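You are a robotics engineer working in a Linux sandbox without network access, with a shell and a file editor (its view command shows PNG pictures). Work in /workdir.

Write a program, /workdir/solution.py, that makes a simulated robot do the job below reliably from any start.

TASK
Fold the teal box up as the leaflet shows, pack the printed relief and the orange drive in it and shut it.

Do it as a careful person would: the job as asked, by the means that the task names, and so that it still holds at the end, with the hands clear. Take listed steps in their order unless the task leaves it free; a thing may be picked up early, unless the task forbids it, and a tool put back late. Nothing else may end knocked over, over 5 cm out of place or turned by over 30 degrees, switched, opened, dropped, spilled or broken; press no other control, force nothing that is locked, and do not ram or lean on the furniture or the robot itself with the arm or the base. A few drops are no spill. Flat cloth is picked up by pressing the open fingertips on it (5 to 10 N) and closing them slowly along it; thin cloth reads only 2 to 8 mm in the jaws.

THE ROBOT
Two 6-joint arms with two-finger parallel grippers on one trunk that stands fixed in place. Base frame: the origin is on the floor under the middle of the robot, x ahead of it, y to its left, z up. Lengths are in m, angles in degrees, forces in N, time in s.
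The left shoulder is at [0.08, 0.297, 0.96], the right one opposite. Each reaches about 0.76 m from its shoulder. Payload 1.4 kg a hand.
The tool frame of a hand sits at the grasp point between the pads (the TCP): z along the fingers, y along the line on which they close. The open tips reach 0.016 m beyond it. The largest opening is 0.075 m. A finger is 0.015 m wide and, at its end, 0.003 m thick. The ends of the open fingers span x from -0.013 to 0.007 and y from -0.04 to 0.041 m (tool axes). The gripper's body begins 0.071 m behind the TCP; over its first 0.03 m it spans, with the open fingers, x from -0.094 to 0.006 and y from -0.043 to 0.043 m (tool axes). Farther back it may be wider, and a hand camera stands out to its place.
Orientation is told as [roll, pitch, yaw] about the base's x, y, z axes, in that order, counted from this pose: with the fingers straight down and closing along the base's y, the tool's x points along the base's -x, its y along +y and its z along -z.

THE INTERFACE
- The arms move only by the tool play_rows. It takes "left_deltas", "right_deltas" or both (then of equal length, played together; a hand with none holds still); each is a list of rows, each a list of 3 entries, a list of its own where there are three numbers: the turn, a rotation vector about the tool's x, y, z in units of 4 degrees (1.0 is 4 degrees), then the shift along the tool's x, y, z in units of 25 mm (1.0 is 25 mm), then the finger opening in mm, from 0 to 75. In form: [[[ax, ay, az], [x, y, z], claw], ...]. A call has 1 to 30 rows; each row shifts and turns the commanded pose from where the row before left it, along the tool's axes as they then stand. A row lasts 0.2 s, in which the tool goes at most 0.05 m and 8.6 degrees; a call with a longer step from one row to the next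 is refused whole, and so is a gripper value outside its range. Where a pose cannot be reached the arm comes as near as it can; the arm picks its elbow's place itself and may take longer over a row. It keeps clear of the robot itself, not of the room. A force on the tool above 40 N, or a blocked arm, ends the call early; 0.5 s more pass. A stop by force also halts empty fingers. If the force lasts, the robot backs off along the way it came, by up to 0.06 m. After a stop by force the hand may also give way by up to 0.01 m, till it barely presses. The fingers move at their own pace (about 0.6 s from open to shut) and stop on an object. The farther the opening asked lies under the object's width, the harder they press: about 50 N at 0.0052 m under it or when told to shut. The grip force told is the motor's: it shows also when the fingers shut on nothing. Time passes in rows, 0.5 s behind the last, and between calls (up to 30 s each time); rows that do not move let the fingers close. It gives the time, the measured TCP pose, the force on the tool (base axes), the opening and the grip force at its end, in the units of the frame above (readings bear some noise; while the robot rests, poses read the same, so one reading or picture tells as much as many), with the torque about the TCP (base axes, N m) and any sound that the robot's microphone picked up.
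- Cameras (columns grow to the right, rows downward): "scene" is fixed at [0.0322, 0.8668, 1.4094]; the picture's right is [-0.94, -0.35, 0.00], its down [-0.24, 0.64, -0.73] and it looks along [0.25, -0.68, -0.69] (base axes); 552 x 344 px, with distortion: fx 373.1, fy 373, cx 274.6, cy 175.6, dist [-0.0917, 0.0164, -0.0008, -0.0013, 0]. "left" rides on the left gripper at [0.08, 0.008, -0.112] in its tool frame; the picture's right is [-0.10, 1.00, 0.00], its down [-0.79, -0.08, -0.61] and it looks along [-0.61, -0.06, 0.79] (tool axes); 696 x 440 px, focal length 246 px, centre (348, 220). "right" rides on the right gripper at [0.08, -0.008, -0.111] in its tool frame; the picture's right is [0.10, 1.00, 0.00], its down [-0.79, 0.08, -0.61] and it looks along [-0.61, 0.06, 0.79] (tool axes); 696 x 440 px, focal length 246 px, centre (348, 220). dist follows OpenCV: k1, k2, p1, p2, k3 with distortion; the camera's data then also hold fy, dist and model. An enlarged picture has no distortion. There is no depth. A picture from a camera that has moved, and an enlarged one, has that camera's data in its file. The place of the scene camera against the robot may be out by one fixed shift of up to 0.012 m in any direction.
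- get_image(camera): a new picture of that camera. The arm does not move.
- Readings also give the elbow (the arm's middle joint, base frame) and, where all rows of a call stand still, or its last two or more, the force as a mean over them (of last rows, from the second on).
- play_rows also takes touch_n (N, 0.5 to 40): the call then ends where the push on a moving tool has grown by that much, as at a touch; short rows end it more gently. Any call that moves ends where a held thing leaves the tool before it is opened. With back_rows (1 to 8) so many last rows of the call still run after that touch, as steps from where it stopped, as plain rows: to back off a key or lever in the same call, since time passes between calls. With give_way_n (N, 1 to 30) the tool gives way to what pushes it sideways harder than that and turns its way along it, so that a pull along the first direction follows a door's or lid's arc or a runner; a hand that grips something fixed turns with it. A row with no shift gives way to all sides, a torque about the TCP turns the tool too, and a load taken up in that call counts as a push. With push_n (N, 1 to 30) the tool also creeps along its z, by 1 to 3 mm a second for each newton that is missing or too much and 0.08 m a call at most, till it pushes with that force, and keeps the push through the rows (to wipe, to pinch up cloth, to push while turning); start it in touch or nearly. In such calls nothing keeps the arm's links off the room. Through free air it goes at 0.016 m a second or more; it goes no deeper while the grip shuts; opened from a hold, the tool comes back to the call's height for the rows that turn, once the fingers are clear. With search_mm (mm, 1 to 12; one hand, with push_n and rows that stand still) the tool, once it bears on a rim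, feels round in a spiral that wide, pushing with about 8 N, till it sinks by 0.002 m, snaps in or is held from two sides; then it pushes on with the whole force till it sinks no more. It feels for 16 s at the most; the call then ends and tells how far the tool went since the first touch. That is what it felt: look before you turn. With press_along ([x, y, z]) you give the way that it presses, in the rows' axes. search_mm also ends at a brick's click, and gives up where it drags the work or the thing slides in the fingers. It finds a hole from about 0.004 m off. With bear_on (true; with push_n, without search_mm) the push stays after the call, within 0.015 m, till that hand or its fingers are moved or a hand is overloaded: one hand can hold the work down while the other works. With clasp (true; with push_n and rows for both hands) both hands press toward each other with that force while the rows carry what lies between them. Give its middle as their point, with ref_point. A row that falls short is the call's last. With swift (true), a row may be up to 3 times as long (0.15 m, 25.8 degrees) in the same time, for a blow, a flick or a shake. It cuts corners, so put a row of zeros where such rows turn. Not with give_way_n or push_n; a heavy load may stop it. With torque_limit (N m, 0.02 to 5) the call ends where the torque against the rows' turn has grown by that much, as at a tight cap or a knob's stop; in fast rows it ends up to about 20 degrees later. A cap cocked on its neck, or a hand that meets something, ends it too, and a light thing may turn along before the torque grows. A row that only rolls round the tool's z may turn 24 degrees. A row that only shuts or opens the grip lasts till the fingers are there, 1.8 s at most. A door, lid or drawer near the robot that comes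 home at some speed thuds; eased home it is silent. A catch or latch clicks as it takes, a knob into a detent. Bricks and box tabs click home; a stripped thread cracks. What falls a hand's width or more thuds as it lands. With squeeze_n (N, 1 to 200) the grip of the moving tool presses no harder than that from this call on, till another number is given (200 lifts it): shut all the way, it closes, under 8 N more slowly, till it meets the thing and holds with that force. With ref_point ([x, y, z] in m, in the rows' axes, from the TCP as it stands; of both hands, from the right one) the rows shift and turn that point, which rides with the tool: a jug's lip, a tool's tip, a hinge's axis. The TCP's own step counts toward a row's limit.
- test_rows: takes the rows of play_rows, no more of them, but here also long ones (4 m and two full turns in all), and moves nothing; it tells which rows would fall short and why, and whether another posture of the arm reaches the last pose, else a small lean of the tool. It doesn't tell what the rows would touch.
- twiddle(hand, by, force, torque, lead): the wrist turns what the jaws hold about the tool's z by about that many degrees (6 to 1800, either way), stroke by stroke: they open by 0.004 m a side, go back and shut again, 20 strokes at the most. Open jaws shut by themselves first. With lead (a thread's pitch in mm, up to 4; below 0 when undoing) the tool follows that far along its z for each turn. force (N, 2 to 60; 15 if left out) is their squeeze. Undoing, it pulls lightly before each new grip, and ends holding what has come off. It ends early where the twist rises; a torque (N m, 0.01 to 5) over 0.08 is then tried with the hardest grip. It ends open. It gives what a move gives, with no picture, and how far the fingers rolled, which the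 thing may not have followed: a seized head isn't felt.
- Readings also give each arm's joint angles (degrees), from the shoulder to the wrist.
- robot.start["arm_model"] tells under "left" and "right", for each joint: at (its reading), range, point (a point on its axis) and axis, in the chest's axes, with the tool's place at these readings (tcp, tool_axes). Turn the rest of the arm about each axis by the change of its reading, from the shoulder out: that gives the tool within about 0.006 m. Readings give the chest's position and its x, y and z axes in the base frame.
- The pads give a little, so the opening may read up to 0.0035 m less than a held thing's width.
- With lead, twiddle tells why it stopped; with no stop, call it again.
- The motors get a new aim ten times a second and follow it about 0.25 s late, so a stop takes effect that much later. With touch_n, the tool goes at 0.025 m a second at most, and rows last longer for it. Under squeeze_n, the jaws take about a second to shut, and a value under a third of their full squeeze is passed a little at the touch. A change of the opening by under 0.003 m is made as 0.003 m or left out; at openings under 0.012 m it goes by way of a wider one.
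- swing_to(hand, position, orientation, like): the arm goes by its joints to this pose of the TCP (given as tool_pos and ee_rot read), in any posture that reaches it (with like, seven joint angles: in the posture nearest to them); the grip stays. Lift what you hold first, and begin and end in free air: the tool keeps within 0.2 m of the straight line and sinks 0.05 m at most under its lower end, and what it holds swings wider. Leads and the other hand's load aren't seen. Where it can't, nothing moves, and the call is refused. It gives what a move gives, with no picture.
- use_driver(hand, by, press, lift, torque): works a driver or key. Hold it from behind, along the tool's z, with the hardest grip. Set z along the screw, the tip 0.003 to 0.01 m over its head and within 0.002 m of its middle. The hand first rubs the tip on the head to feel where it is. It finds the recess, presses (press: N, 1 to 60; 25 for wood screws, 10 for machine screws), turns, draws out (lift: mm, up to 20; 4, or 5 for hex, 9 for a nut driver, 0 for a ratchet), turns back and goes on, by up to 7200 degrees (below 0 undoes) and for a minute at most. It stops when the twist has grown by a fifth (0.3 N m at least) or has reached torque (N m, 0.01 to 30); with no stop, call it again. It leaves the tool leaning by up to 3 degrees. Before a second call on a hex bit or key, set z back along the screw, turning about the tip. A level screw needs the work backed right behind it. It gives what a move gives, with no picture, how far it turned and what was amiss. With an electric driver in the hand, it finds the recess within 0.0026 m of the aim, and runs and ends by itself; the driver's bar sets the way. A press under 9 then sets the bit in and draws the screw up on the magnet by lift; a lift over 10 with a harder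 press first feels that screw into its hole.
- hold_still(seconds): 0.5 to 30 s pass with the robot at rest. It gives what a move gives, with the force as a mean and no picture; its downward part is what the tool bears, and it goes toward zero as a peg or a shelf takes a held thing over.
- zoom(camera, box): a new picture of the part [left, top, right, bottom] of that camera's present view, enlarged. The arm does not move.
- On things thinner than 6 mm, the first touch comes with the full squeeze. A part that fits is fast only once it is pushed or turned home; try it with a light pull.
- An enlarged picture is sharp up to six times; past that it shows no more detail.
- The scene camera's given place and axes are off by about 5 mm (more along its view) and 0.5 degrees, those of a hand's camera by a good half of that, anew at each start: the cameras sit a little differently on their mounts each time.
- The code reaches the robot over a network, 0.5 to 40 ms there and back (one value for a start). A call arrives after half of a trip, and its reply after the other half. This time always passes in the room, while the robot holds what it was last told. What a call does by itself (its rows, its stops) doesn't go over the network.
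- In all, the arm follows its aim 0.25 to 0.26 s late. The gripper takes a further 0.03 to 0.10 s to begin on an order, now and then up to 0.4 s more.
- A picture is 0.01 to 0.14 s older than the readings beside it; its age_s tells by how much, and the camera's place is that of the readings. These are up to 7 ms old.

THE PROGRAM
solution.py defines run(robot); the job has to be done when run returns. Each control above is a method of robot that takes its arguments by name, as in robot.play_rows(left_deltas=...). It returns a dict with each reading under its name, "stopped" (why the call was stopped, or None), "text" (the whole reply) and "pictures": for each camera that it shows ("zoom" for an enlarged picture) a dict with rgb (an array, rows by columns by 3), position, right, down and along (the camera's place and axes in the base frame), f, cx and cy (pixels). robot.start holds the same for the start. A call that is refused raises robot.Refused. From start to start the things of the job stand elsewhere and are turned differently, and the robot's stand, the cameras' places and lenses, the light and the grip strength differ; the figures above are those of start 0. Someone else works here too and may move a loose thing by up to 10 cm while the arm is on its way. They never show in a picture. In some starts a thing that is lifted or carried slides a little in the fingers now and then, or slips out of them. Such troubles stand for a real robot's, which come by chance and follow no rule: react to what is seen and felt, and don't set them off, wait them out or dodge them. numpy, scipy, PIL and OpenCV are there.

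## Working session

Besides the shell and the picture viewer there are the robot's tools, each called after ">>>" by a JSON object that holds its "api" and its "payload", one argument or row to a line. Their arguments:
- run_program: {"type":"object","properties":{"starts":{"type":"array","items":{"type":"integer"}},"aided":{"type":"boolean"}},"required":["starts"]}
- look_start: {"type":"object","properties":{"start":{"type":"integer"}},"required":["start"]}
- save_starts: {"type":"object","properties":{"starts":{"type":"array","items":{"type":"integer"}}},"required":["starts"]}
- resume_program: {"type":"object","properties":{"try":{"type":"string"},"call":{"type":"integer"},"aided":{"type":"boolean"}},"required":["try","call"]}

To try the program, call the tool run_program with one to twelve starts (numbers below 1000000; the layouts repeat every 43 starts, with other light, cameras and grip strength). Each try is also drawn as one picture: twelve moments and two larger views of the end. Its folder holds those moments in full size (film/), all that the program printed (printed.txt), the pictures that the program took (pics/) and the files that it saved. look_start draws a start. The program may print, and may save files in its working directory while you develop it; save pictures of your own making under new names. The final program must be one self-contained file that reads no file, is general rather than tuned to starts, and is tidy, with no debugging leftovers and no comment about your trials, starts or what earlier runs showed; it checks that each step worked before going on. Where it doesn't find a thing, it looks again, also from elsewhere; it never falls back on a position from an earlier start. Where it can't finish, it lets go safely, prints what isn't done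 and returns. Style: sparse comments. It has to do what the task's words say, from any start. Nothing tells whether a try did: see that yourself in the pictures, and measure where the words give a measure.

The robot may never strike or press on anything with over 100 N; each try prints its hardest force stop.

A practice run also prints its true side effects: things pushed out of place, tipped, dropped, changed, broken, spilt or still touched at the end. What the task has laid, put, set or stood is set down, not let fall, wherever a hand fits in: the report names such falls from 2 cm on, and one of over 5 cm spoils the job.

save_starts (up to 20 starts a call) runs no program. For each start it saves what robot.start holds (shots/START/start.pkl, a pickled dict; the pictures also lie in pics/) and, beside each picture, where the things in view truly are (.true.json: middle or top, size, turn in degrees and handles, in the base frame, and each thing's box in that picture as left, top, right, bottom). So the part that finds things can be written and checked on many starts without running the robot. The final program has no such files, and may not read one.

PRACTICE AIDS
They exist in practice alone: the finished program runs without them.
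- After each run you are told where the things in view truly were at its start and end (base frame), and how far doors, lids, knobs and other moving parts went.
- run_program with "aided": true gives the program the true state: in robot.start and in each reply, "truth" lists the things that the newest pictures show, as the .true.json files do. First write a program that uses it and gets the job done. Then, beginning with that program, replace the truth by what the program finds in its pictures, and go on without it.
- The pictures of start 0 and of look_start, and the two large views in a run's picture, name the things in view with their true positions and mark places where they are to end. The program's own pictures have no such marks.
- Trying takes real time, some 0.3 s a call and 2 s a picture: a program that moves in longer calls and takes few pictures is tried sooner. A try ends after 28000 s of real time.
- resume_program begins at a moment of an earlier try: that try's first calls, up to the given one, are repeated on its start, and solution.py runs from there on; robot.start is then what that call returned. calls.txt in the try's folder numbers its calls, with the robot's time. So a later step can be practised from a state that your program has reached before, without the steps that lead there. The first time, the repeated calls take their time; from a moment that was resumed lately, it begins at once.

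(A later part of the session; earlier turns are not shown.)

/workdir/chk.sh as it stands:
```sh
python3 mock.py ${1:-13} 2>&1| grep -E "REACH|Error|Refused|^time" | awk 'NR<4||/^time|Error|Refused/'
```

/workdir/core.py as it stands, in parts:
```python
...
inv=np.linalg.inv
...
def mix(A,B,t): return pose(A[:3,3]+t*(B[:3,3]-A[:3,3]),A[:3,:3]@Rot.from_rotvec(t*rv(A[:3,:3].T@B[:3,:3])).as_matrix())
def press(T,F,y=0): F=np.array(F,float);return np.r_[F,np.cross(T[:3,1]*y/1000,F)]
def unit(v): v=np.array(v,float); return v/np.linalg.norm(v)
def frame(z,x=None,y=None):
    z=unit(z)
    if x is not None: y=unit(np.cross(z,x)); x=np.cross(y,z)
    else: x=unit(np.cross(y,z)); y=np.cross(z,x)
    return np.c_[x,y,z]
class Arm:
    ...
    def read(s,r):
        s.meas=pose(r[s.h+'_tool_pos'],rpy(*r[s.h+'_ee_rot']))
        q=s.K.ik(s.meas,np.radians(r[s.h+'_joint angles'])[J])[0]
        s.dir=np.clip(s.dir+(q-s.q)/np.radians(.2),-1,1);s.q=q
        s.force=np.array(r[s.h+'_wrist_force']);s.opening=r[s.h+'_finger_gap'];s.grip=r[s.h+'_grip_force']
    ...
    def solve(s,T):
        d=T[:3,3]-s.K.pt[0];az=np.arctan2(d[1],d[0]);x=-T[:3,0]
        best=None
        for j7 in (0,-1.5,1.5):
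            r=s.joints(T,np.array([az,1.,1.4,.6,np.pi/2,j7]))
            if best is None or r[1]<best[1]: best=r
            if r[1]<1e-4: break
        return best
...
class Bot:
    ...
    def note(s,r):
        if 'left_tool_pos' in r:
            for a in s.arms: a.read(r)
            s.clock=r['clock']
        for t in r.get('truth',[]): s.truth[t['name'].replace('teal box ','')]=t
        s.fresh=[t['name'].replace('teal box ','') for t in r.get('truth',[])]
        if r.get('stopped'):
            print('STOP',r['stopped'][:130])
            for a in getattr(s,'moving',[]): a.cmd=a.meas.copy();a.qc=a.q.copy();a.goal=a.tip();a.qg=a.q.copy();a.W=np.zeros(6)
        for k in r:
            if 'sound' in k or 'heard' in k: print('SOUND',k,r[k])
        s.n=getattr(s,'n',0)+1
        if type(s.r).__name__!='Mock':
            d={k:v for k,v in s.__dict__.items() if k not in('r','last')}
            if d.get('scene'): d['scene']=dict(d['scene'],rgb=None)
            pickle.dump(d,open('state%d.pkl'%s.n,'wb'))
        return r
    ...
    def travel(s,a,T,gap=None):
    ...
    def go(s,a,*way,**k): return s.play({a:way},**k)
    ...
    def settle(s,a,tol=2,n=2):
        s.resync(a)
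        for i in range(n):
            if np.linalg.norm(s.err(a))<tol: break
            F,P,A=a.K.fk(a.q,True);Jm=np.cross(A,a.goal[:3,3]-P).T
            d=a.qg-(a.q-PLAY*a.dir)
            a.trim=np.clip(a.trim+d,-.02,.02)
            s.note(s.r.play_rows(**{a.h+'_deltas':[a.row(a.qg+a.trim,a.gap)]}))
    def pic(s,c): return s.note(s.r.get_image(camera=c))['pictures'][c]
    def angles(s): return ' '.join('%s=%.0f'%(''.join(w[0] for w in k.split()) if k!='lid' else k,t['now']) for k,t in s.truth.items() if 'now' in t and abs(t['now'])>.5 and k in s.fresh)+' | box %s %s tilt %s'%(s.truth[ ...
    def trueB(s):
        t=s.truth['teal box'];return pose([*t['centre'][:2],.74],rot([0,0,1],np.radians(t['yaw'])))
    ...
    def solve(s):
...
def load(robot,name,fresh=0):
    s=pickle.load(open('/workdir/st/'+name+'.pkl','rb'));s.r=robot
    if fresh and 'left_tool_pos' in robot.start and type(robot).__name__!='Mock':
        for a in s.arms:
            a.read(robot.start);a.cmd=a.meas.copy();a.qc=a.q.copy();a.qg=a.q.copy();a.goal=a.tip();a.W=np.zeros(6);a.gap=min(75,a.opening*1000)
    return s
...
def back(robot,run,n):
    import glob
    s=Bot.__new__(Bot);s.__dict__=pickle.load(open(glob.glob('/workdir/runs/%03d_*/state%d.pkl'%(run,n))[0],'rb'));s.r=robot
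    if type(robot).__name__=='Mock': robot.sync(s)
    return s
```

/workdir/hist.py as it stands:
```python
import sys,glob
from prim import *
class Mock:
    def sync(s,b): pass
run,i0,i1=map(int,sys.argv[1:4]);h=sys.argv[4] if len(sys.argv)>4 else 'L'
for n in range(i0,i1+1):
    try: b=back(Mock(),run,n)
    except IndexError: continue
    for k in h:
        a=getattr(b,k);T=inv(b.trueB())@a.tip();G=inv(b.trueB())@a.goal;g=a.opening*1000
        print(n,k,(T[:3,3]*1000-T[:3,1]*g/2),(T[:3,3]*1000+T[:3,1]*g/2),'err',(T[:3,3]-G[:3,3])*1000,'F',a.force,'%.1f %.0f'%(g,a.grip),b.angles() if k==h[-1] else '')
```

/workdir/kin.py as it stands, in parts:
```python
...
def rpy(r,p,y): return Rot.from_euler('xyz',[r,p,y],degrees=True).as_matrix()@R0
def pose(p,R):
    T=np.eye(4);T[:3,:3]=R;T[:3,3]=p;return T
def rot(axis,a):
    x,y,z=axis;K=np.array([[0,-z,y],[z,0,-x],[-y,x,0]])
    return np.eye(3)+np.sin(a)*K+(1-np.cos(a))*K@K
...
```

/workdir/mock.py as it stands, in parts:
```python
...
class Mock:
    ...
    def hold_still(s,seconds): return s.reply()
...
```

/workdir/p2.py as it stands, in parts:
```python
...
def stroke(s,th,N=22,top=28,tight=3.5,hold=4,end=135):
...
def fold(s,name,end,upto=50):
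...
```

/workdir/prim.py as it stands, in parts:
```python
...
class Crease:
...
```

>>> {"api": "resume_program", "payload": {
  "try": "runs/044_start13",
  "call": 74,
  "aided": true
}}

```text
start 13: the program ran to its end; ended at 209 s after 82 calls; force stops 2, the hardest at 45 N; side effects: none; picture: runs/045_start13/film.png
truly, at the start (base frame, m): teal box middle [0.419, 0.055, 0.741], turned -10.0 degrees; printed relief middle [0.403, -0.168, 0.752], turned 171.0 degrees; teal box inside top [0.419, 0.056, 0.743], turned -10.0 degrees; orange drive middle [0.538, -0.239, 0.749], turned 114.0 degrees; teal box left side middle [0.317, 0.073, 0.741], turned to 0.0 degrees (shut 90.0, open 0.0); teal box left back ear middle [0.337, 0.179, 0.741], turned to 0.0 degrees (shut 90.0, open 0.0); teal box left front ear middle [0.298, -0.035, 0.741], turned to -0.0 degrees (shut 90.0, open 0.0); teal box back wall middle [0.438, 0.161, 0.741], turned to -0.0 degrees (shut 90.0, open 0.0); teal box front wall middle [0.399, -0.052, 0.741], turned to -0.0 degrees (shut 90.0, open 0.0); teal box wall top middle [0.395, -0.076, 0.741], turned to 0.0 degrees (shut 90.0, open 0.0); teal box inner wall middle [0.39, -0.1, 0.741], turned to 0.0 degrees (shut 90.0, open 0.0); teal box right side middle [0.52, 0.036, 0.741], turned to 0.0 degrees (shut 90.0, open 0.0); teal box left lid wing middle [0.365, 0.282, 0.741], turned to 0.0 degrees (shut 90.0, open 0.0); teal box right back ear middle [0.539, 0.142, 0.741], turned to 0.0 degrees (shut 90.0, open 0.0); teal box lid middle [0.457, 0.262, 0.741], turned to 0.0 degrees (shut 90.0, open 0.0); teal box right front ear middle [0.5, -0.072, 0.741], turned to -0.0 degrees (shut 90.0, open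 0.0)
truly, at the end (base frame, m): teal box middle [0.356, 0.108, 0.741], turned -15.0 degrees; printed relief middle [0.403, -0.168, 0.752], turned 171.0 degrees; teal box inside top [0.356, 0.11, 0.743], turned -15.0 degrees; orange drive middle [0.538, -0.239, 0.749], turned 114.0 degrees; teal box left back ear middle [0.284, 0.239, 0.742], turned to 0.5 degrees (shut 90.0, open 0.0); teal box left side middle [0.256, 0.134, 0.742], turned to 1.3 degrees (shut 90.0, open 0.0); teal box back wall middle [0.383, 0.213, 0.742], turned to 0.1 degrees (shut 90.0, open 0.0); teal box left lid wing middle [0.319, 0.339, 0.742], turned to 0.0 degrees (shut 90.0, open 0.0); teal box left front ear middle [0.229, 0.028, 0.742], turned to 0.5 degrees (shut 90.0, open 0.0); teal box right back ear middle [0.465, 0.191, 0.763], turned to -0.1 degrees (shut 90.0, open 0.0); teal box right side middle [0.438, 0.087, 0.763], turned to 81.0 degrees (shut 90.0, open 0.0); teal box lid middle [0.409, 0.313, 0.742], turned to -0.1 degrees (shut 90.0, open 0.0); teal box front wall middle [0.329, 0.004, 0.742], turned to 0.6 degrees (shut 90.0, open 0.0); teal box wall top middle [0.323, -0.02, 0.742], turned to -0.0 degrees (shut 90.0, open 0.0); teal box inner wall middle [0.316, -0.044, 0.742], turned to -0.0 degrees (shut 90.0, open 0.0); teal box right front ear middle [0.41, -0.02, 0.763], turned to -0.1 degrees (shut 90.0, open 0.0)
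truly, parts that move: teal box left side turns from 90 (shut) to 0 (open) degrees: 0 at the start, 0 to 1.3 on the way, 1.3 at the end; teal box left back ear turns from 90 (shut) to 0 (open) degrees: 0 at the start, 0 to 0.5 on the way, 0.5 at the end; teal box left front ear turns from 90 (shut) to 0 (open) degrees: -0 at the start, -0 to 0.6 on the way, 0.5 at the end; teal box back wall turns from 90 (shut) to 0 (open) degrees: -0 at the start, -0 to 0.4 on the way, 0.1 at the end; teal box front wall turns from 90 (shut) to 0 (open) degrees: -0 at the start, -0 to 0.8 on the way, 0.6 at the end; teal box wall top turns from 90 (shut) to 0 (open) degrees: 0 at the start, 0 to 0 on the way, -0 at the end; teal box inner wall turns from 90 (shut) to 0 (open) degrees: 0 at the start, 0 to 0 on the way, -0 at the end; teal box right side turns from 90 (shut) to 0 (open) degrees: 0 at the start, 0 to 138.1 on the way, 81 at the end
F [-4.   0.8 28.9] gap 74.7 0 rs=81 
roll 64 49 in [ 1.4 -1.7] out [68.6 -5.3] roll -3 F [-4.5 -0.8 28.6] gap 67.3 12 rs=81 
rest in [-13.5  -2. ] out [53.5 -5.5] roll -3 F [-2.  -1.  26.7] gap 67.1 11 rs=81 
 box [0.368, 0.11, 0.741] -14.0 tilt 0
resync [ 0.7  3.  -0.5  1.  -1.6  2.5]
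STOP stopped in row 5 (left hand): the force on the tool passed its limit at 45 N (the readings are from after the stop); the commanded
sq in [-17.3   3.5] out [57.7  2. ] roll -1 F [0.  0.  1.1] gap 75.0 0 rs=81 
roll 64 49 in [0.5 1.1] out [59.6 -0.8] roll -2 F [ 0.8 -2.9 21.6] gap 59.1 4 rs=81 
rest in [-12.9   0.8] out [49.5 -1.8] roll -2 F [ 5.8 -0.1 18.4] gap 62.5 0 rs=81 
 box [0.365, 0.11, 0.741] -14.0 tilt 0
resync [ 0.1  3.2 -1.5  0.4 -0.7 -0.7]
sq in [-27.    0.2] out [46.8 -2. ] roll -2 F [ 4.7 -1.7 33.6] gap 73.9 0 rs=81 
STOP stopped in row 1 (left hand): the force on the tool passed its limit at 40 N (the readings are from after the stop); the commanded
roll 64 49 in [-26.2   3.3] out [44.6  1. ] roll -2 F [0.1 0.  0.7] gap 70.9 0 rs=81 
rest in [-20.5   4.5] out [54.1  6.2] roll 1 F [ 0.7  0.1 -1.3] gap 74.7 0 ls=1 rs=81 
 box [0.363, 0.112, 0.741] -15.0 tilt 0
resync [-0.1  0.8  0.4 -0.3 -1.5 -0. ]
sq in [-25.4   3.4] out [49.2 -0.8] roll -3 F [-1.4 -1.2 20.2] gap 74.7 0 ls=1 rs=81 
roll 64 49 in [-8.2  1.4] out [62.8 -2.1] roll -3 F [-1.8 -0.7 22.2] gap 71.1 10 ls=1 lfe=1 rs=81 
rest in [-22.7  -0.6] out [48.1 -3.8] roll -3 F [-1.3 -1.  20.7] gap 70.9 8 ls=1 lfe=1 rs=81 
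 box [0.361, 0.112, 0.741] -15.0 tilt 0
resync [ 1.2  3.4 -0.7 -0.6  1.2  2. ]
sq in [-24.6   0.6] out [50.  -2.1] roll -2 F [-3.8  1.9 29.8] gap 74.7 0 ls=1 lfe=1 rs=81 
roll 64 49 in [-6.2 -2. ] out [62.2 -4.3] roll -2 F [-4.5  0.  30. ] gap 68.4 15 ls=1 lfe=1 rs=81 
rest in [-22.   -2.5] out [46.2 -5. ] roll -2 F [-2.9 -0.7 28.3] gap 68.2 15 ls=1 lfe=1 rs=81 
 box [0.359, 0.112, 0.741] -15.0 tilt 0
resync [ 0.4  4.  -1.5  0.5  0.2  1.1]
sq in [-25.9   0.3] out [48.7 -3.1] roll -3 F [-4.5  2.2 34.3] gap 74.7 0 ls=1 lfe=1 fw=1 rs=81 
roll 64 49 in [-7.6 -1.7] out [60.6 -5. ] roll -3 F [-5.2  1.5 35. ] gap 68.2 16 ls=1 lfe=1 fw=1 rs=81 
rest in [-20.9  -3.8] out [47.3 -6.6] roll -2 F [-2.6  1.1 32.1] gap 68.2 16 ls=1 lfe=1 rs=81 
 box [0.359, 0.111, 0.741] -15.0 tilt 0
resync [-1.1  8.4  1.4 -4.9 -7.6 -1.5]
over in [-17.4   4.9] out [-5.5 11.7] roll 30 F [-2.7  0.4 18. ] gap 13.7 0 ls=1 fw=1 rs=81 
rest in [-26.7  52.6] out [48.3 51.6] roll -1 F [-0.1  0.4 -0.6] gap 75.0 0 ls=1 fw=1 rs=81
```

```bash
cd /workdir && head -22 runs/045_start13/printed.txt | cut -c1-200; sed -n 1,200p runs/045_start13/calls.txt | sed -n 84,100p | cut -c1-260
```

```text
over in [-44.8   4.7] out [-15.2  19.5] roll 27 F [-1.3  0.4 13.9] gap 33.1 4 rs=138 rbe=-7 rfe=-7 
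rest in [-54.3  55.5] out [20.7 56.1] roll 0 F [-0.7  0.5 -1.1] gap 75.0 0 rs=82 
sq in [-24.3   3.3] out [50.1  0.9] roll -2 F [ 3.3 -0.4 22. ] gap 74.5 0 rs=82 
roll 64 49 in [-6.   1.2] out [61.1 -0.1] roll -1 F [ 2.5 -0.3 22.7] gap 67.1 13 rs=81 
rest in [-17.9  -0.4] out [46.1 -1.7] roll -1 F [ 2.5 -1.9 18. ] gap 64.0 7 rs=81 
 box [0.363, 0.111, 0.741] -14.0 tilt 0
resync [ 0.1  4.1 -2.7  1.2  0.3 -0.4]
sq in [-15.7  -0.1] out [58.9 -3.2] roll -2 F [-4.   0.8 28.9] gap 74.7 0 rs=81 
roll 64 49 in [ 1.4 -1.7] out [68.6 -5.3] roll -3 F [-4.5 -0.8 28.6] gap 67.3 12 rs=81 
rest in [-13.5  -2. ] out [53.5 -5.5] roll -3 F [-2.  -1.  26.7] gap 67.1 11 rs=81 
 box [0.368, 0.11, 0.741] -14.0 tilt 0
resync [ 0.7  3.  -0.5  1.  -1.6  2.5]
STOP stopped in row 5 (left hand): the force on the tool passed its limit at 45 N (the readings are from after the stop); the commanded
sq in [-17.3   3.5] out [57.7  2. ] roll -1 F [0.  0.  1.1] gap 75.0 0 rs=81 
roll 64 49 in [0.5 1.1] out [59.6 -0.8] roll -2 F [ 0.8 -2.9 21.6] gap 59.1 4 rs=81 
rest in [-12.9   0.8] out [49.5 -1.8] roll -2 F [ 5.8 -0.1 18.4] gap 62.5 0 rs=81 
 box [0.365, 0.11, 0.741] -14.0 tilt 0
resync [ 0.1  3.2 -1.5  0.4 -0.7 -0.7]
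sq in [-27.    0.2] out [46.8 -2. ] roll -2 F [ 4.7 -1.7 33.6] gap 73.9 0 rs=81 
STOP stopped in row 1 (left hand): the force on the tool passed its limit at 40 N (the readings are from after the stop); the commanded
roll 64 49 in [-26.2   3.3] out [44.6  1. ] roll -2 F [0.1 0.  0.7] gap 70.9 0 rs=81 
rest in [-20.5   4.5] out [54.1  6.2] roll 1 F [ 0.7  0.1 -1.3] gap 74.7 0 ls=1 rs=81 
84 136.3 s play_rows
85 136.4 s get_image
86 137.3 s play_rows
87 138.1 s play_rows
88 138.8 s play_rows
89 139.5 s play_rows
90 141.4 s play_rows
91 142.3 s play_rows
92 143.6 s play_rows
93 143.6 s get_image
94 144.9 s play_rows
95 145.6 s play_rows
96 146.4 s play_rows
97 147.2 s play_rows
98 147.9 s play_rows
99 149.1 s play_rows
100 149.8 s play_rows
```

View /workdir/runs/045_start13/film.png

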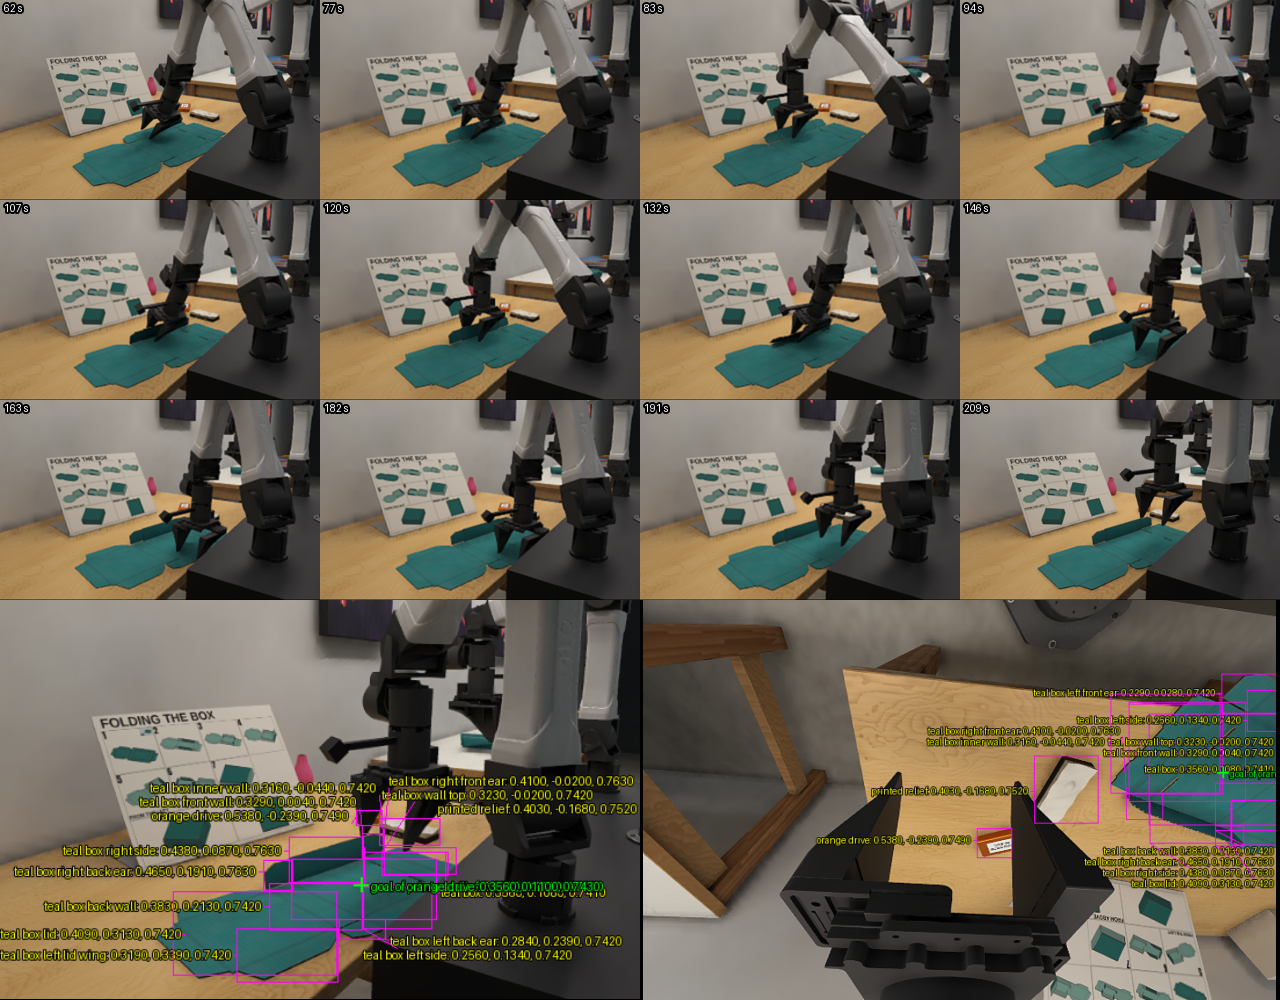

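```bash
cd /workdir && python3 hist.py 45 83 92 | cut -c1-150; cat > solution.py <<'E'
import sys; sys.path.insert(0,'/workdir')
from p2 import *
def run(robot):
    b=back(robot,45,85);a=b.L
    n=Bot.note
    def note(s,r): print(r['text'][:330].replace('\n',' '));return n(s,r)
    Bot.note=note
    c=Crease(b,a,[-81.5,50],[-1,0],41.8,sx=-1);c.stroke(0)
E
```

```text
83 L [ 29.7  52.4 104.7] [104.7  52.1 105.4] err [1.2 1.8 3.3] F [-0.1 -0.2 -0.3] 75.0 0 rs=82 | box [0.367, 0.11, 0.741] -14.0 tilt 0
84 L [-124.5   52.6   71.4] [-49.5  52.4  72.3] err [0.1 2.  1.9] F [ 1.3 -0.6 -0.2] 75.0 0 rs=82 | box [0.367, 0.11, 0.741] -14.0 tilt 0
85 L [-124.5   52.6   71.4] [-49.5  52.4  72.3] err [0.1 2.  1.9] F [ 1.3 -0.6 -0.2] 75.0 0 rs=82 | box [0.367, 0.11, 0.741] -14.0 tilt 0
86 L [-126.2   52.1   11.2] [-51.3  52.2  15.3] err [2.  2.1 3.1] F [0.1 0.8 0.4] 75.0 0 rs=82 | box [0.367, 0.11, 0.741] -14.0 tilt 0
87 L [-130.1   51.3    8.1] [-55.3  51.4  12.4] err [-2.   1.3  0.1] F [0.  0.3 0.4] 75.0 0 rs=82 | box [0.367, 0.11, 0.741] -14.0 tilt 0
88 L [-131.2   51.1    6.9] [-56.3  51.1  10.7] err [-3.   1.1 -1.4] F [0.1 0.  0.9] 75.0 0 rs=82 | box [0.367, 0.11, 0.741] -14.0 tilt 0
89 L [-129.3   51.4    4.1] [-54.4  51.3   8.2] err [-1.1  1.3  1.2] F [-0.6 -0.6  0.4] 75.0 0 rs=82 | box [0.367, 0.11, 0.741] -14.0 tilt 0
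90 L [-131.6   50.7    0.9] [-57.2  49.7   3.3] err [-6.2  0.2  1.1] F [ 3.3 -0.4 22. ] 74.5 0 rs=82 | box [0.367, 0.11, 0.741] -14.0 tilt 0
91 L [-142.6   59.4   -0.1] [-75.5  58.5   1.2] err [-27.8   9.2 -17.7] F [ 2.5 -0.3 22.7] 67.1 13 rs=81 | box [0.363, 0.111, 0.741] -14.0 tilt 0
92 L [-127.6   50.7   -1.7] [-63.6  50.   -0.4] err [ 17.5  -8.2 -11.3] F [ 2.5 -1.9 18. ] 64.0 7 rs=81 | box [0.363, 0.111, 0.741] -14.0 tilt 0
```

>>> {"api": "resume_program", "payload": {
  "try": "runs/045_start13",
  "call": 85,
  "aided": true
}}

```text
start 13: the program ran to its end; ended at 145 s after 6 calls; force stops 1, the hardest at 40 N; side effects: none; picture: runs/046_start13/film.png
truly, at the start (base frame, m): teal box middle [0.419, 0.055, 0.741], turned -10.0 degrees; printed relief middle [0.403, -0.168, 0.752], turned 171.0 degrees; teal box inside top [0.419, 0.056, 0.743], turned -10.0 degrees; orange drive middle [0.538, -0.239, 0.749], turned 114.0 degrees; teal box left side middle [0.317, 0.073, 0.741], turned to 0.0 degrees (shut 90.0, open 0.0); teal box left back ear middle [0.337, 0.179, 0.741], turned to 0.0 degrees (shut 90.0, open 0.0); teal box left front ear middle [0.298, -0.035, 0.741], turned to -0.0 degrees (shut 90.0, open 0.0); teal box back wall middle [0.438, 0.161, 0.741], turned to -0.0 degrees (shut 90.0, open 0.0); teal box front wall middle [0.399, -0.052, 0.741], turned to -0.0 degrees (shut 90.0, open 0.0); teal box wall top middle [0.395, -0.076, 0.741], turned to 0.0 degrees (shut 90.0, open 0.0); teal box inner wall middle [0.39, -0.1, 0.741], turned to 0.0 degrees (shut 90.0, open 0.0); teal box right side middle [0.52, 0.036, 0.741], turned to 0.0 degrees (shut 90.0, open 0.0); teal box left lid wing middle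 [0.365, 0.282, 0.741], turned to 0.0 degrees (shut 90.0, open 0.0); teal box right back ear middle [0.539, 0.142, 0.741], turned to 0.0 degrees (shut 90.0, open 0.0); teal box lid middle [0.457, 0.262, 0.741], turned to 0.0 degrees (shut 90.0, open 0.0); teal box right front ear middle [0.5, -0.072, 0.741], turned to -0.0 degrees (shut 90.0, open 0.0)
truly, at the end (base frame, m): teal box middle [0.364, 0.111, 0.741], turned -14.0 degrees; printed relief middle [0.403, -0.168, 0.752], turned 171.0 degrees; teal box inside top [0.364, 0.113, 0.743], turned -14.0 degrees; orange drive middle [0.538, -0.239, 0.749], turned 114.0 degrees; teal box left back ear middle [0.291, 0.241, 0.742], turned to 0.3 degrees (shut 90.0, open 0.0); teal box left side middle [0.264, 0.137, 0.742], turned to 0.4 degrees (shut 90.0, open 0.0); teal box back wall middle [0.39, 0.216, 0.742], turned to 0.0 degrees (shut 90.0, open 0.0); teal box left lid wing middle [0.326, 0.342, 0.742], turned to 0.0 degrees (shut 90.0, open 0.0); teal box left front ear middle [0.236, 0.03, 0.742], turned to 0.4 degrees (shut 90.0, open 0.0); teal box lid middle [0.416, 0.316, 0.742], turned to -0.0 degrees (shut 90.0, open 0.0); teal box right back ear middle [0.472, 0.195, 0.763], turned to -0.1 degrees (shut 90.0, open 0.0); teal box right side middle [0.446, 0.09, 0.763], turned to 81.4 degrees (shut 90.0, open 0.0); teal box front wall middle [0.337, 0.006, 0.742], turned to 0.4 degrees (shut 90.0, open 0.0); teal box wall top middle [0.331, -0.018, 0.742], turned to -0.0 degrees (shut 90.0, open 0.0); teal box inner wall middle [0.325, -0.041, 0.742], turned to -0.0 degrees (shut 90.0, open 0.0); teal box right lid wing middle [0.507, 0.296, 0.742], turned to 0.0 degrees (shut 90.0, open 0.0)
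truly, parts that move: teal box left side turns from 90 (shut) to 0 (open) degrees: 0 at the start, 0 to 0.4 on the way, 0.4 at the end; teal box left back ear turns from 90 (shut) to 0 (open) degrees: 0 at the start, 0 to 0.3 on the way, 0.3 at the end; teal box left front ear turns from 90 (shut) to 0 (open) degrees: -0 at the start, -0 to 0.4 on the way, 0.4 at the end; teal box back wall turns from 90 (shut) to 0 (open) degrees: -0 at the start, -0 to 0.2 on the way, 0 at the end; teal box front wall turns from 90 (shut) to 0 (open) degrees: -0 at the start, -0 to 0.5 on the way, 0.4 at the end; teal box wall top turns from 90 (shut) to 0 (open) degrees: 0 at the start, 0 to 0 on the way, -0 at the end; teal box inner wall turns from 90 (shut) to 0 (open) degrees: 0 at the start, 0 to 0 on the way, -0 at the end; teal box right side turns from 90 (shut) to 0 (open) degrees: 0 at the start, 0 to 138.1 on the way, 81.4 at the end
clock: 137.5 left_tool_pos: [0.2931, 0.1876, 0.769] left_ee_rot: [3.6, 1.7, -104.0] left_wrist_force: [-0.4, -0.7, 1.2] left_torque: [0.01, 0.01, 0.01] left_finger_gap: 0.075 left_grip_force: 0.1 left_joint angles: [36.7, 19.5, 0.0, 137.2, 20.6, 92.9, -67.4] left_elbow: [0.1469, 0.2351, 1.209] right_tool_pos: [0.2842, -0.3549, 0
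clock: 138.2 left_tool_pos: [0.291, 0.1856, 0.766] left_ee_rot: [3.4, 1.3, -103.6] left_wrist_force: [-0.4, 0.7, 0.2] left_torque: [-0.03, -0.01, -0.02] left_finger_gap: 0.075 left_grip_force: 0.1 left_joint angles: [37.0, 20.0, 0.0, 137.4, 20.0, 92.5, -66.7] left_elbow: [0.1481, 0.2338, 1.208] right_tool_pos: [0.2842, -0.3549, 
clock: 139.0 left_tool_pos: [0.291, 0.1876, 0.7623] left_ee_rot: [3.2, 1.4, -103.8] left_wrist_force: [0.1, -0.6, -1.0] left_torque: [0.01, 0.01, 0.01] left_finger_gap: 0.075 left_grip_force: 0.1 left_joint angles: [36.7, 20.7, 0.0, 137.7, 19.2, 92.5, -67.3] left_elbow: [0.1511, 0.232, 1.2071] right_tool_pos: [0.2842, -0.355, 0.
clock: 140.9 left_tool_pos: [0.2851, 0.1885, 0.7557] left_ee_rot: [1.4, 1.1, -104.5] left_wrist_force: [4.4, -1.7, 22.1] left_torque: [0.26, 0.61, 0.02] left_finger_gap: 0.0745 left_grip_force: 0.0 left_joint angles: [36.7, 22.2, 0.0, 137.7, 19.2, 91.5, -67.9] left_elbow: [0.1559, 0.2278, 1.204] left hand out of reach, approache
sq in [-24.1   3.8] out [50.3  1.1] roll -2 F [ 4.4 -1.7 22.1] gap 74.5 0 rs=82 
clock: 141.8 left_tool_pos: [0.2921, 0.1885, 0.7586] left_ee_rot: [2.8, 1.9, -104.5] left_wrist_force: [-0.1, -0.8, -0.5] left_torque: [-0.02, -0.02, -0.03] left_finger_gap: 0.0697 left_grip_force: 0.0 left_joint angles: [36.7, 21.9, 0.0, 137.4, 18.8, 92.8, -68.0] left_elbow: [0.1549, 0.2292, 1.2049] left hand out of reach, appr
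STOP stopped in row 2 (left hand): the force on the tool passed its limit at 40 N (the readings are from after the stop); the commanded
roll 64 48 in [-26.4   4. ] out [43.2  1. ] roll -3 F [-0.1 -0.8 -0.5] gap 69.7 0 rs=81 
clock: 144.6 left_tool_pos: [0.2815, 0.1905, 0.7661] left_ee_rot: [-1.5, 0.3, -103.5] left_wrist_force: [0.8, -0.7, -1.1] left_torque: [-0.01, 0.06, -0.01] left_finger_gap: 0.0747 left_grip_force: 0.1 left_joint angles: [35.6, 20.9, 0.0, 135.6, 25.1, 89.7, -67.8] left_elbow: [0.1531, 0.234, 1.2069] right_tool_pos: [0.2844, -0.35
rest in [-18.1   8.9] out [56.6 11.2] roll 2 F [ 0.8 -0.7 -1.1] gap 74.7 0 rs=81 
 box [0.364, 0.111, 0.741] -14.0 tilt 0
```

```bash
cd /workdir && cat > t1.py <<'E'
from prim import *
class Mock:
    def sync(s,b): pass
b=back(Mock(),45,90);a=b.L
print(np.degrees(a.K.rng).T, np.degrees(a.q),np.degrees(a.qc),a.cmd[:3,3]*1000)
b=back(Mock(),45,91);a=b.L
print(np.degrees(a.q),np.degrees(a.qc),a.cmd[:3,3]*1000)
for n in range(30,75,3):
    try: b=back(Mock(),38,n);a=b.L;print(n,np.degrees(a.q),np.degrees(a.qc),a.cmd[:3,3]*1000)
    except: pass
print(a.K.pt*1000)
E
python3 t1.py; sed -i 's/r\[.text.\]\[:330\]/r["text"][r["text"].find("right_elbow"):][30:700]/' solution.py; cat solution.py
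```

```text
[[-148.  -88.    2.  -88.    2. -118.]
 [ 173.  118.  175.   88.  178.  118.]] [ 36.9  22.4 137.4  19.6  91.5 -67.9] [ 36.4  27.2 139.8  21.7  84.6 -67. ] [235.6 201.1 731.4]
[ 36.8  22.2 137.5  19.6  91.4 -67.8] [ 30.2  48.8 102.3  49.2  80.  -78.1] [322.1 162.7 721.4]
30 [ 29.7  21.9 106.4  51.5  90.8 -60.3] [ 29.6  21.6 106.7  51.1  90.7 -60.3] [364.6 173.6 860.5]
33 [-5.8 51.4 64.8 65.7 92.5 70.6] [-6.  52.5 64.2 66.2 92.2 70.8] [509.7 311.8 823.2]
36 [-5.8 58.  69.9 54.2 92.6 70.4] [-5.7 59.8 70.5 52.9 92.9 70.5] [506.8 311.7 739.4]
39 [-5.6 58.3 69.9 54.1 92.5 70.5] [-5.4 64.  71.5 48.8 95.3 71. ] [500.4 315.6 701.8]
42 [ -9.2  39.  108.1  13.4  85.1  68. ] [ -9.8  43.9 110.6  18.8  88.5  65.9] [434.6 319.9 714.9]
45 [-6.1 47.3 72.6 59.6 91.2 70.5] [-6.2 48.1 71.2 60.  91.1 70. ] [508.5 310.5 827.6]
48 [-16.6  27.4 125.2  25.   89.4  59.7] [-16.7  27.7 125.8  24.9  89.2  59.6] [349.8 345.2 761. ]
51 [-17.3  26.6 129.1  19.2  88.8  58.8] [-17.6  29.8 130.6  16.   90.8  58.1] [339.  352.1 736.3]
54 [-16.2  29.1 125.3  24.4  91.3  60.4] [-16.1  33.8 127.4  25.6  96.2  59.8] [307.4 350.5 727.7]
57 [ -9.2  51.5  87.   67.6 102.   69.8] [ -8.9  56.   87.7  57.3 103.6  71.9] [387.7 349.8 721.5]
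60 [ 10.   38.6  86.8  56.   90.9 -24.2] [ 26.5  51.8  65.5  65.7  90.4 -78. ] [483.3 138.7 824.8]
63 [ 26.4  55.8  72.6  54.1  90.8 -77.4] [ 26.1  56.4  72.6  54.1  90.5 -77.7] [479.5 143.5 759.3]
66 [ 26.5  53.   79.4  46.7  91.  -77.1] [ 26.7  57.5  82.7  41.8  87.8 -76.9] [457.6 140.3 710.7]
69 [ 27.5  44.4  95.6  29.8  92.7 -76.4] [ 27.7  49.3  98.6  30.3  89.3 -75.4] [431.  150.6 715.7]
72 [ 26.4  52.7  77.8  49.4  91.4 -77.4] [ 26.2  53.3  77.5  49.3  90.9 -77.7] [480.7 143.9 763.3]
[[  60.   300.   919.1]
 [  76.2  288.3  960. ]
 [ 166.   223.4 1199.6]
 [ 370.4   75.8 1190.7]
 [ 402.3   52.7 1116.6]
 [ 370.3   76.  1081.4]]
import sys; sys.path.insert(0,'/workdir')
from p2 import *
def run(robot):
    b=back(robot,45,85);a=b.L
    n=Bot.note
    def note(s,r): print(r["text"][r["text"].find("right_elbow"):][30:700].replace('\n',' '));return n(s,r)
    Bot.note=note
    c=Crease(b,a,[-81.5,50],[-1,0],41.8,sx=-1);c.stroke(0)
```

```bash
cd /workdir && cat > solution.py <<'E'
import sys; sys.path.insert(0,'/workdir')
from p2 import *
def run(robot):
    b=back(robot,45,85);a=b.L
    def test(T):
        d=inv(a.cmd)@T;U=pose([.36,.2,.86],a.cmd[:3,:3]);d0=inv(a.cmd)@U;d=inv(U)@T
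        rows=[[(np.degrees(rv(k[:3,:3]))/4).tolist(),(k[:3,3]/.025).tolist(),75] for k in (d0,d)]
        r=robot.test_rows(left_deltas=rows);return r
    r=test(pose([.2,.2,.73],rpy(0,0,-90)));print({k:v for k,v in r.items() if k!='truth'})
    r=test(pose([.3,.2,.73],rpy(0,0,-90)));print(r['text']);ok=r['text']
    for y in (.3,.15,0):
      for z,pitch,yaw in ((.76,0,-90),(.72,0,-90),(.72,9,-90),(.72,-9,-90),(.76,0,0),(.76,0,90),(.82,0,-90)):
        lo,hi=.14,.33
        for i in range(6):
            m=(lo+hi)/2;R=rot([0,1,0],np.radians(pitch))@rpy(0,0,yaw)
            if test(pose([m,y,z],R))['text']==ok: hi=m
            else: lo=m
        print(y,z,pitch,yaw,'%.3f'%hi,end=' | ')
      print()
E
```

```text
(no output)
```

>>> {"api": "resume_program", "payload": {
  "try": "runs/045_start13",
  "call": 85,
  "aided": true
}}

```text
start 13: the program ran to its end; ended at 138 s after 128 calls; force stops 0; side effects: none; picture: runs/047_start13/film.png
truly, at the start (base frame, m): teal box middle [0.419, 0.055, 0.741], turned -10.0 degrees; printed relief middle [0.403, -0.168, 0.752], turned 171.0 degrees; teal box inside top [0.419, 0.056, 0.743], turned -10.0 degrees; orange drive middle [0.538, -0.239, 0.749], turned 114.0 degrees; teal box left side middle [0.317, 0.073, 0.741], turned to 0.0 degrees (shut 90.0, open 0.0); teal box left back ear middle [0.337, 0.179, 0.741], turned to 0.0 degrees (shut 90.0, open 0.0); teal box left front ear middle [0.298, -0.035, 0.741], turned to -0.0 degrees (shut 90.0, open 0.0); teal box back wall middle [0.438, 0.161, 0.741], turned to -0.0 degrees (shut 90.0, open 0.0); teal box front wall middle [0.399, -0.052, 0.741], turned to -0.0 degrees (shut 90.0, open 0.0); teal box wall top middle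 [0.395, -0.076, 0.741], turned to 0.0 degrees (shut 90.0, open 0.0); teal box inner wall middle [0.39, -0.1, 0.741], turned to 0.0 degrees (shut 90.0, open 0.0); teal box right side middle [0.52, 0.036, 0.741], turned to 0.0 degrees (shut 90.0, open 0.0); teal box left lid wing middle [0.365, 0.282, 0.741], turned to 0.0 degrees (shut 90.0, open 0.0); teal box right back ear middle [0.539, 0.142, 0.741], turned to 0.0 degrees (shut 90.0, open 0.0); teal box lid middle [0.457, 0.262, 0.741], turned to 0.0 degrees (shut 90.0, open 0.0); teal box right front ear middle [0.5, -0.072, 0.741], turned to -0.0 degrees (shut 90.0, open 0.0)
truly, at the end (base frame, m): teal box middle [0.367, 0.11, 0.741], turned -14.0 degrees; printed relief middle [0.403, -0.168, 0.752], turned 171.0 degrees; teal box inside top [0.368, 0.112, 0.743], turned -14.0 degrees; orange drive middle [0.538, -0.239, 0.749], turned 114.0 degrees; teal box left back ear middle [0.294, 0.24, 0.742], turned to 0.3 degrees (shut 90.0, open 0.0); teal box left side middle [0.267, 0.135, 0.742], turned to 0.4 degrees (shut 90.0, open 0.0); teal box back wall middle [0.394, 0.215, 0.742], turned to 0.0 degrees (shut 90.0, open 0.0); teal box left lid wing middle [0.329, 0.341, 0.742], turned to 0.0 degrees (shut 90.0, open 0.0); teal box left front ear middle [0.24, 0.028, 0.742], turned to 0.4 degrees (shut 90.0, open 0.0); teal box right back ear middle [0.476, 0.194, 0.763], turned to -0.1 degrees (shut 90.0, open 0.0); teal box right side middle [0.45, 0.089, 0.763], turned to 81.5 degrees (shut 90.0, open 0.0); teal box lid middle [0.419, 0.315, 0.742], turned to -0.0 degrees (shut 90.0, open 0.0); teal box front wall middle [0.341, 0.005, 0.742], turned to 0.4 degrees (shut 90.0, open 0.0); teal box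 wall top middle [0.335, -0.019, 0.742], turned to -0.0 degrees (shut 90.0, open 0.0); teal box inner wall middle [0.329, -0.043, 0.742], turned to -0.0 degrees (shut 90.0, open 0.0); teal box right front ear middle [0.422, -0.018, 0.763], turned to -0.1 degrees (shut 90.0, open 0.0)
truly, parts that move: teal box left side turns from 90 (shut) to 0 (open) degrees: 0 at the start, 0 to 0.4 on the way, 0.4 at the end; teal box left back ear turns from 90 (shut) to 0 (open) degrees: 0 at the start, 0 to 0.3 on the way, 0.3 at the end; teal box left front ear turns from 90 (shut) to 0 (open) degrees: -0 at the start, -0 to 0.4 on the way, 0.4 at the end; teal box back wall turns from 90 (shut) to 0 (open) degrees: -0 at the start, -0 to -0 on the way, 0 at the end; teal box front wall turns from 90 (shut) to 0 (open) degrees: -0 at the start, -0 to 0.4 on the way, 0.4 at the end; teal box wall top turns from 90 (shut) to 0 (open) degrees: 0 at the start, 0 to 0 on the way, -0 at the end; teal box inner wall turns from 90 (shut) to 0 (open) degrees: 0 at the start, 0 to 0 on the way, -0 at the end; teal box right side turns from 90 (shut) to 0 (open) degrees: 0 at the start, 0 to 81.5 on the way, 81.5 at the end
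{'stopped': None, 'text': "left hand would fall short: row 2 (row 2: the arm would meet the robot's body; short by 0.04 m and 3.0 degrees; no clear posture reaches the last pose from here; it does with the tool turned by [0.0, 30.0, 0.0] degrees about the base axes)", 'left hand would fall short': "row 2 (row 2: the arm would meet the robot's body; short by 0.04 m and 3.0 degrees; no clear posture reaches the last pose from here; it does with the tool turned by [0.0, 30.0, 0.0] degrees about the base axes)", 'pictures': {}}
every row is in reach
0.3 0.76 0 -90 0.226 | 0.3 0.72 0 -90 0.220 | 0.3 0.72 9 -90 0.214 | 0.3 0.72 -9 -90 0.223 | 0.3 0.76 0 0 0.205 | 0.3 0.76 0 90 0.330 | 0.3 0.82 0 -90 0.217 | 
0.15 0.76 0 -90 0.226 | 0.15 0.72 0 -90 0.220 | 0.15 0.72 9 -90 0.214 | 0.15 0.72 -9 -90 0.223 | 0.15 0.76 0 0 0.170 | 0.15 0.76 0 90 0.330 | 0.15 0.82 0 -90 0.217 | 
0 0.76 0 -90 0.226 | 0 0.72 0 -90 0.223 | 0 0.72 9 -90 0.214 | 0 0.72 -9 -90 0.223 | 0 0.76 0 0 0.170 | 0 0.76 0 90 0.330 | 0 0.82 0 -90 0.220 |
```

```bash
cd /workdir
python3 - <<'E'
import json,glob
for st in range(32):
    T={}
    for c in ('scene','left','right'):
        for t in json.load(open(f'/workdir/shots/{st}/pics/000_{c}.true.json'))['things']: T[t['name']]=t
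    f=lambda n:('%3d %4d %4d'%(T[n]['centre'][0]*1000,T[n]['centre'][1]*1000,T[n]['yaw'])) if n in T else '      -      '
    print('%2d'%st,f('teal box'),'| L',f('leaflet'),'| r',f('printed relief'),'| d',f('orange drive'))
print(T['leaflet'])
E
```

```text
 0 308  232    5 | L 589  333  -81 | r 247  -48 -134 | d 475 -126  -61
 1 481  116   25 | L       -       | r 371 -123  -95 | d 580 -307   36
 2 364  227   -5 | L       -       | r 555 -152   83 | d 368 -116  -39
 3 422  -40  -17 | L       -       | r 638 -118 -108 | d 589 -315  -23
 4 470  230   17 | L       -       | r 402  -25  -34 | d 564 -242   40
 5 492   23   -3 | L       -       | r 367 -213    2 | d 572 -335   17
 6 485  207   22 | L       -       | r 522  -43    5 | d 590 -161   99
 7 464  326  161 | L       -       | r 418 -137 -170 | d 600  -67   35
 8 437  235  157 | L       -       | r 442 -136  -97 | d 559  -97   84
 9 396  174   18 | L       -       | r 477 -208 -137 | d 292  -22  -43
10 447  -16  -27 | L       -       | r 389 -267   79 | d 628 -201  -34
11 446  188    3 | L       -       | r 534 -144 -110 | d 668  -30  137
12 417  125  -10 | L       -       | r 492  -99   74 | d 608 -139  -93
13 419   55  -10 | L       -       | r 403 -168  171 | d 538 -239  114
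14 354  146    3 | L       -       | r 278 -127  162 | d 431 -222 -103
15 347  170  -35 | L       -       | r 441  -57  164 | d 557  -54   96
16 327  151   -6 | L 585   92  -93 | r 245 -175   93 | d 416 -299  -59
17 386  273 -161 | L       -       | r 354 -123  -72 | d 677 -100  -61
18 468  146   19 | L       -       | r 338 -216    2 | d 648 -136  -53
19 321  257   21 | L       -       | r 315  -60   85 | d 493  -45  -18
20 424  122   11 | L       -       | r 537 -167 -105 | d 697 -128  -67
21 471  231  -19 | L       -       | r 433 -122  103 | d 342    6   94
22 404  191    1 | L       -       | r 465 -170   74 | d 562  -44  153
23 327   90  -14 | L       -       | r 517 -281  133 | d 383 -344 -137
24 565  220   43 | L       -       | r 424 -190   96 | d 553  -88   99
25 472  271   -1 | L       -       | r 372  -43   31 | d 472 -186   22
26 438  189  -11 | L       -       | r 408 -118   48 | d 600 -124  -16
27 441  176  -27 | L       -       | r 406 -178  -94 | d 532 -125 -140
28 321  196   -1 | L       -       | r 505 -111  -97 | d 392  -52 -122
29 439   98   10 | L       -       | r 344 -226  -15 | d 579 -236  -55
30 460   65   -7 | L       -       | r 402 -216  104 | d 540 -227  104
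31 399  151   -5 | L       -       | r 294 -240  -32 | d 418 -160   93Traceback (most recent call last):
  File "<stdin>", line 8, in <module>
KeyError: 'leaflet'
```

```bash
cd /workdir && python3 - <<'E'
s=open('core.py').read()
s=s.replace("""        if r.get('stopped'):
            print('STOP',r['stopped'][:130])
""","""        if 'out of reach' in r.get('text',''): r['stopped']=r['text'][r['text'].find('out of reach')-11:][:400]
        if r.get('stopped'):
            print('STOP',r['stopped'][:400])
""")
open('core.py','w').write(s)
E
cat >> p2.py <<'E'
def planar(x,y,yaw): return pose([x,y,.74],rot([0,0,1],np.radians(yaw)))
def upright(b,a,p,turn=0,lean=0):
    w=(b.B@np.r_[np.array(p)/1000,1])[:3];az=np.degrees(np.arctan2(*(w-a.K.pt[0])[1::-1]))
    return pose(w,rot([0,0,1],np.radians(az))@rpy(0,-lean,0)@rot([0,0,1],np.radians(turn)))
def up(T,h): return pose(T[:3,3]+[0,0,h/1000],T[:3,:3])
def drag(b,a,B,p=(0,0,3),N=12,turn=0):
    b.B=b.trueB();T=upright(b,a,p,turn);G=B@inv(b.B)@T;d=unit(G[:3,3]-T[:3,3])*.35*N
    b.travel(a,up(T,70),75);b.go(a,up(T,8));b.settle(a)
    b.go(a,T,(T,75,press(T,[0,0,-N])),v=.003)
    W=press(T,d+[0,0,-N])
    b.go(a,(mix(T,G,.02),75,W),(G,75,W),(G,75,press(G,[0,0,-N])),v=.008,w=2)
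    b.go(a,G,up(G,70));b.B=b.trueB();print('drag',b.angles())
def pin(b,a,p,N=12,lean=25):
    T=upright(b,a,p,0,lean);b.travel(a,up(T,90),0);b.go(a,up(T,10));b.settle(a)
    b.go(a,T,(T,0,press(T,[0,0,-N])),v=.003);a.pinned=T
def unpin(b,a): b.go(a,a.pinned,up(a.pinned,90))
def ear(b,a,su,sv,sig,end=150,r=36,hold=3):
    n=np.array([su,0,0.]);t=np.radians(sig);e=n*np.cos(t)+[0,0,np.sin(t)];m=-n*np.sin(t)+[0,0,np.cos(t)];V=np.array([0,sv,0.])
    H=np.array([81.5*su,83.2*sv,1.5])+e*20
    def P(ep,lean,fl,off=0):
        c,s=np.cos(np.radians(ep)),np.sin(np.radians(ep));d=V*c+m*s;k=-V*s+m*c
        p=H+d*r-k*(6+off)
        cl=np.radians(np.clip(ep,25,135));dd=V*np.cos(cl)+m*np.sin(cl)
        w=(b.B@np.r_[p/1000,1])[:3];az=np.arctan2(*(w-a.K.pt[0])[1::-1])
        z=rot([-np.sin(az),np.cos(az),0],-np.radians(lean))@[0,0,-1.]
        return pose(w,frame(z,x=b.B[:3,:3]@dd*fl))
    for lean,fl in [(l,f) for l in (0,8,16,24) for f in (1,-1)]:
        if all(e_<1e-3 and m_>5 and q_[2]>.6 for q_,e_,m_ in [a.solve(P(ep,lean,fl)) for ep in (0,45,90,135,end)]) and abs(a.solve(P(0,lean,fl))[0][5]-a.solve(P(end,lean,fl))[0][5])<2.6: break
    else: print('no ear pose')
    S=P(0,lean,fl,14);b.travel(a,up(S,55),0);b.go(a,S);b.settle(a)
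    b.go(a,*[P(ep,lean,fl) for ep in np.linspace(0,end,16)]);b.pic(a.h);print('ear',su,sv,lean,fl,b.angles())
    b.note(b.r.hold_still(seconds=hold))
    b.go(a,*[P(ep,lean,fl) for ep in np.linspace(end,65,7)],up(P(65,lean,fl),55));b.pic(a.h);print(' rest',b.angles())
E
cat > solution.py <<'E'
import sys; sys.path.insert(0,'/workdir')
from p2 import *
def run(robot):
    b=back(robot,45,85);a=b.L
    drag(b,a,planar(.395,.07,0),turn=-30)
    c=Crease(b,a,[-81.5,50],[-1,0],41.8,sx=-1);fold(c,'left side',140)
    b.go(a,up(a.goal,50));b.pic('left');print(b.angles(),b.n)
E
sh chk.sh
```

```text
time 103.30000000000067
```

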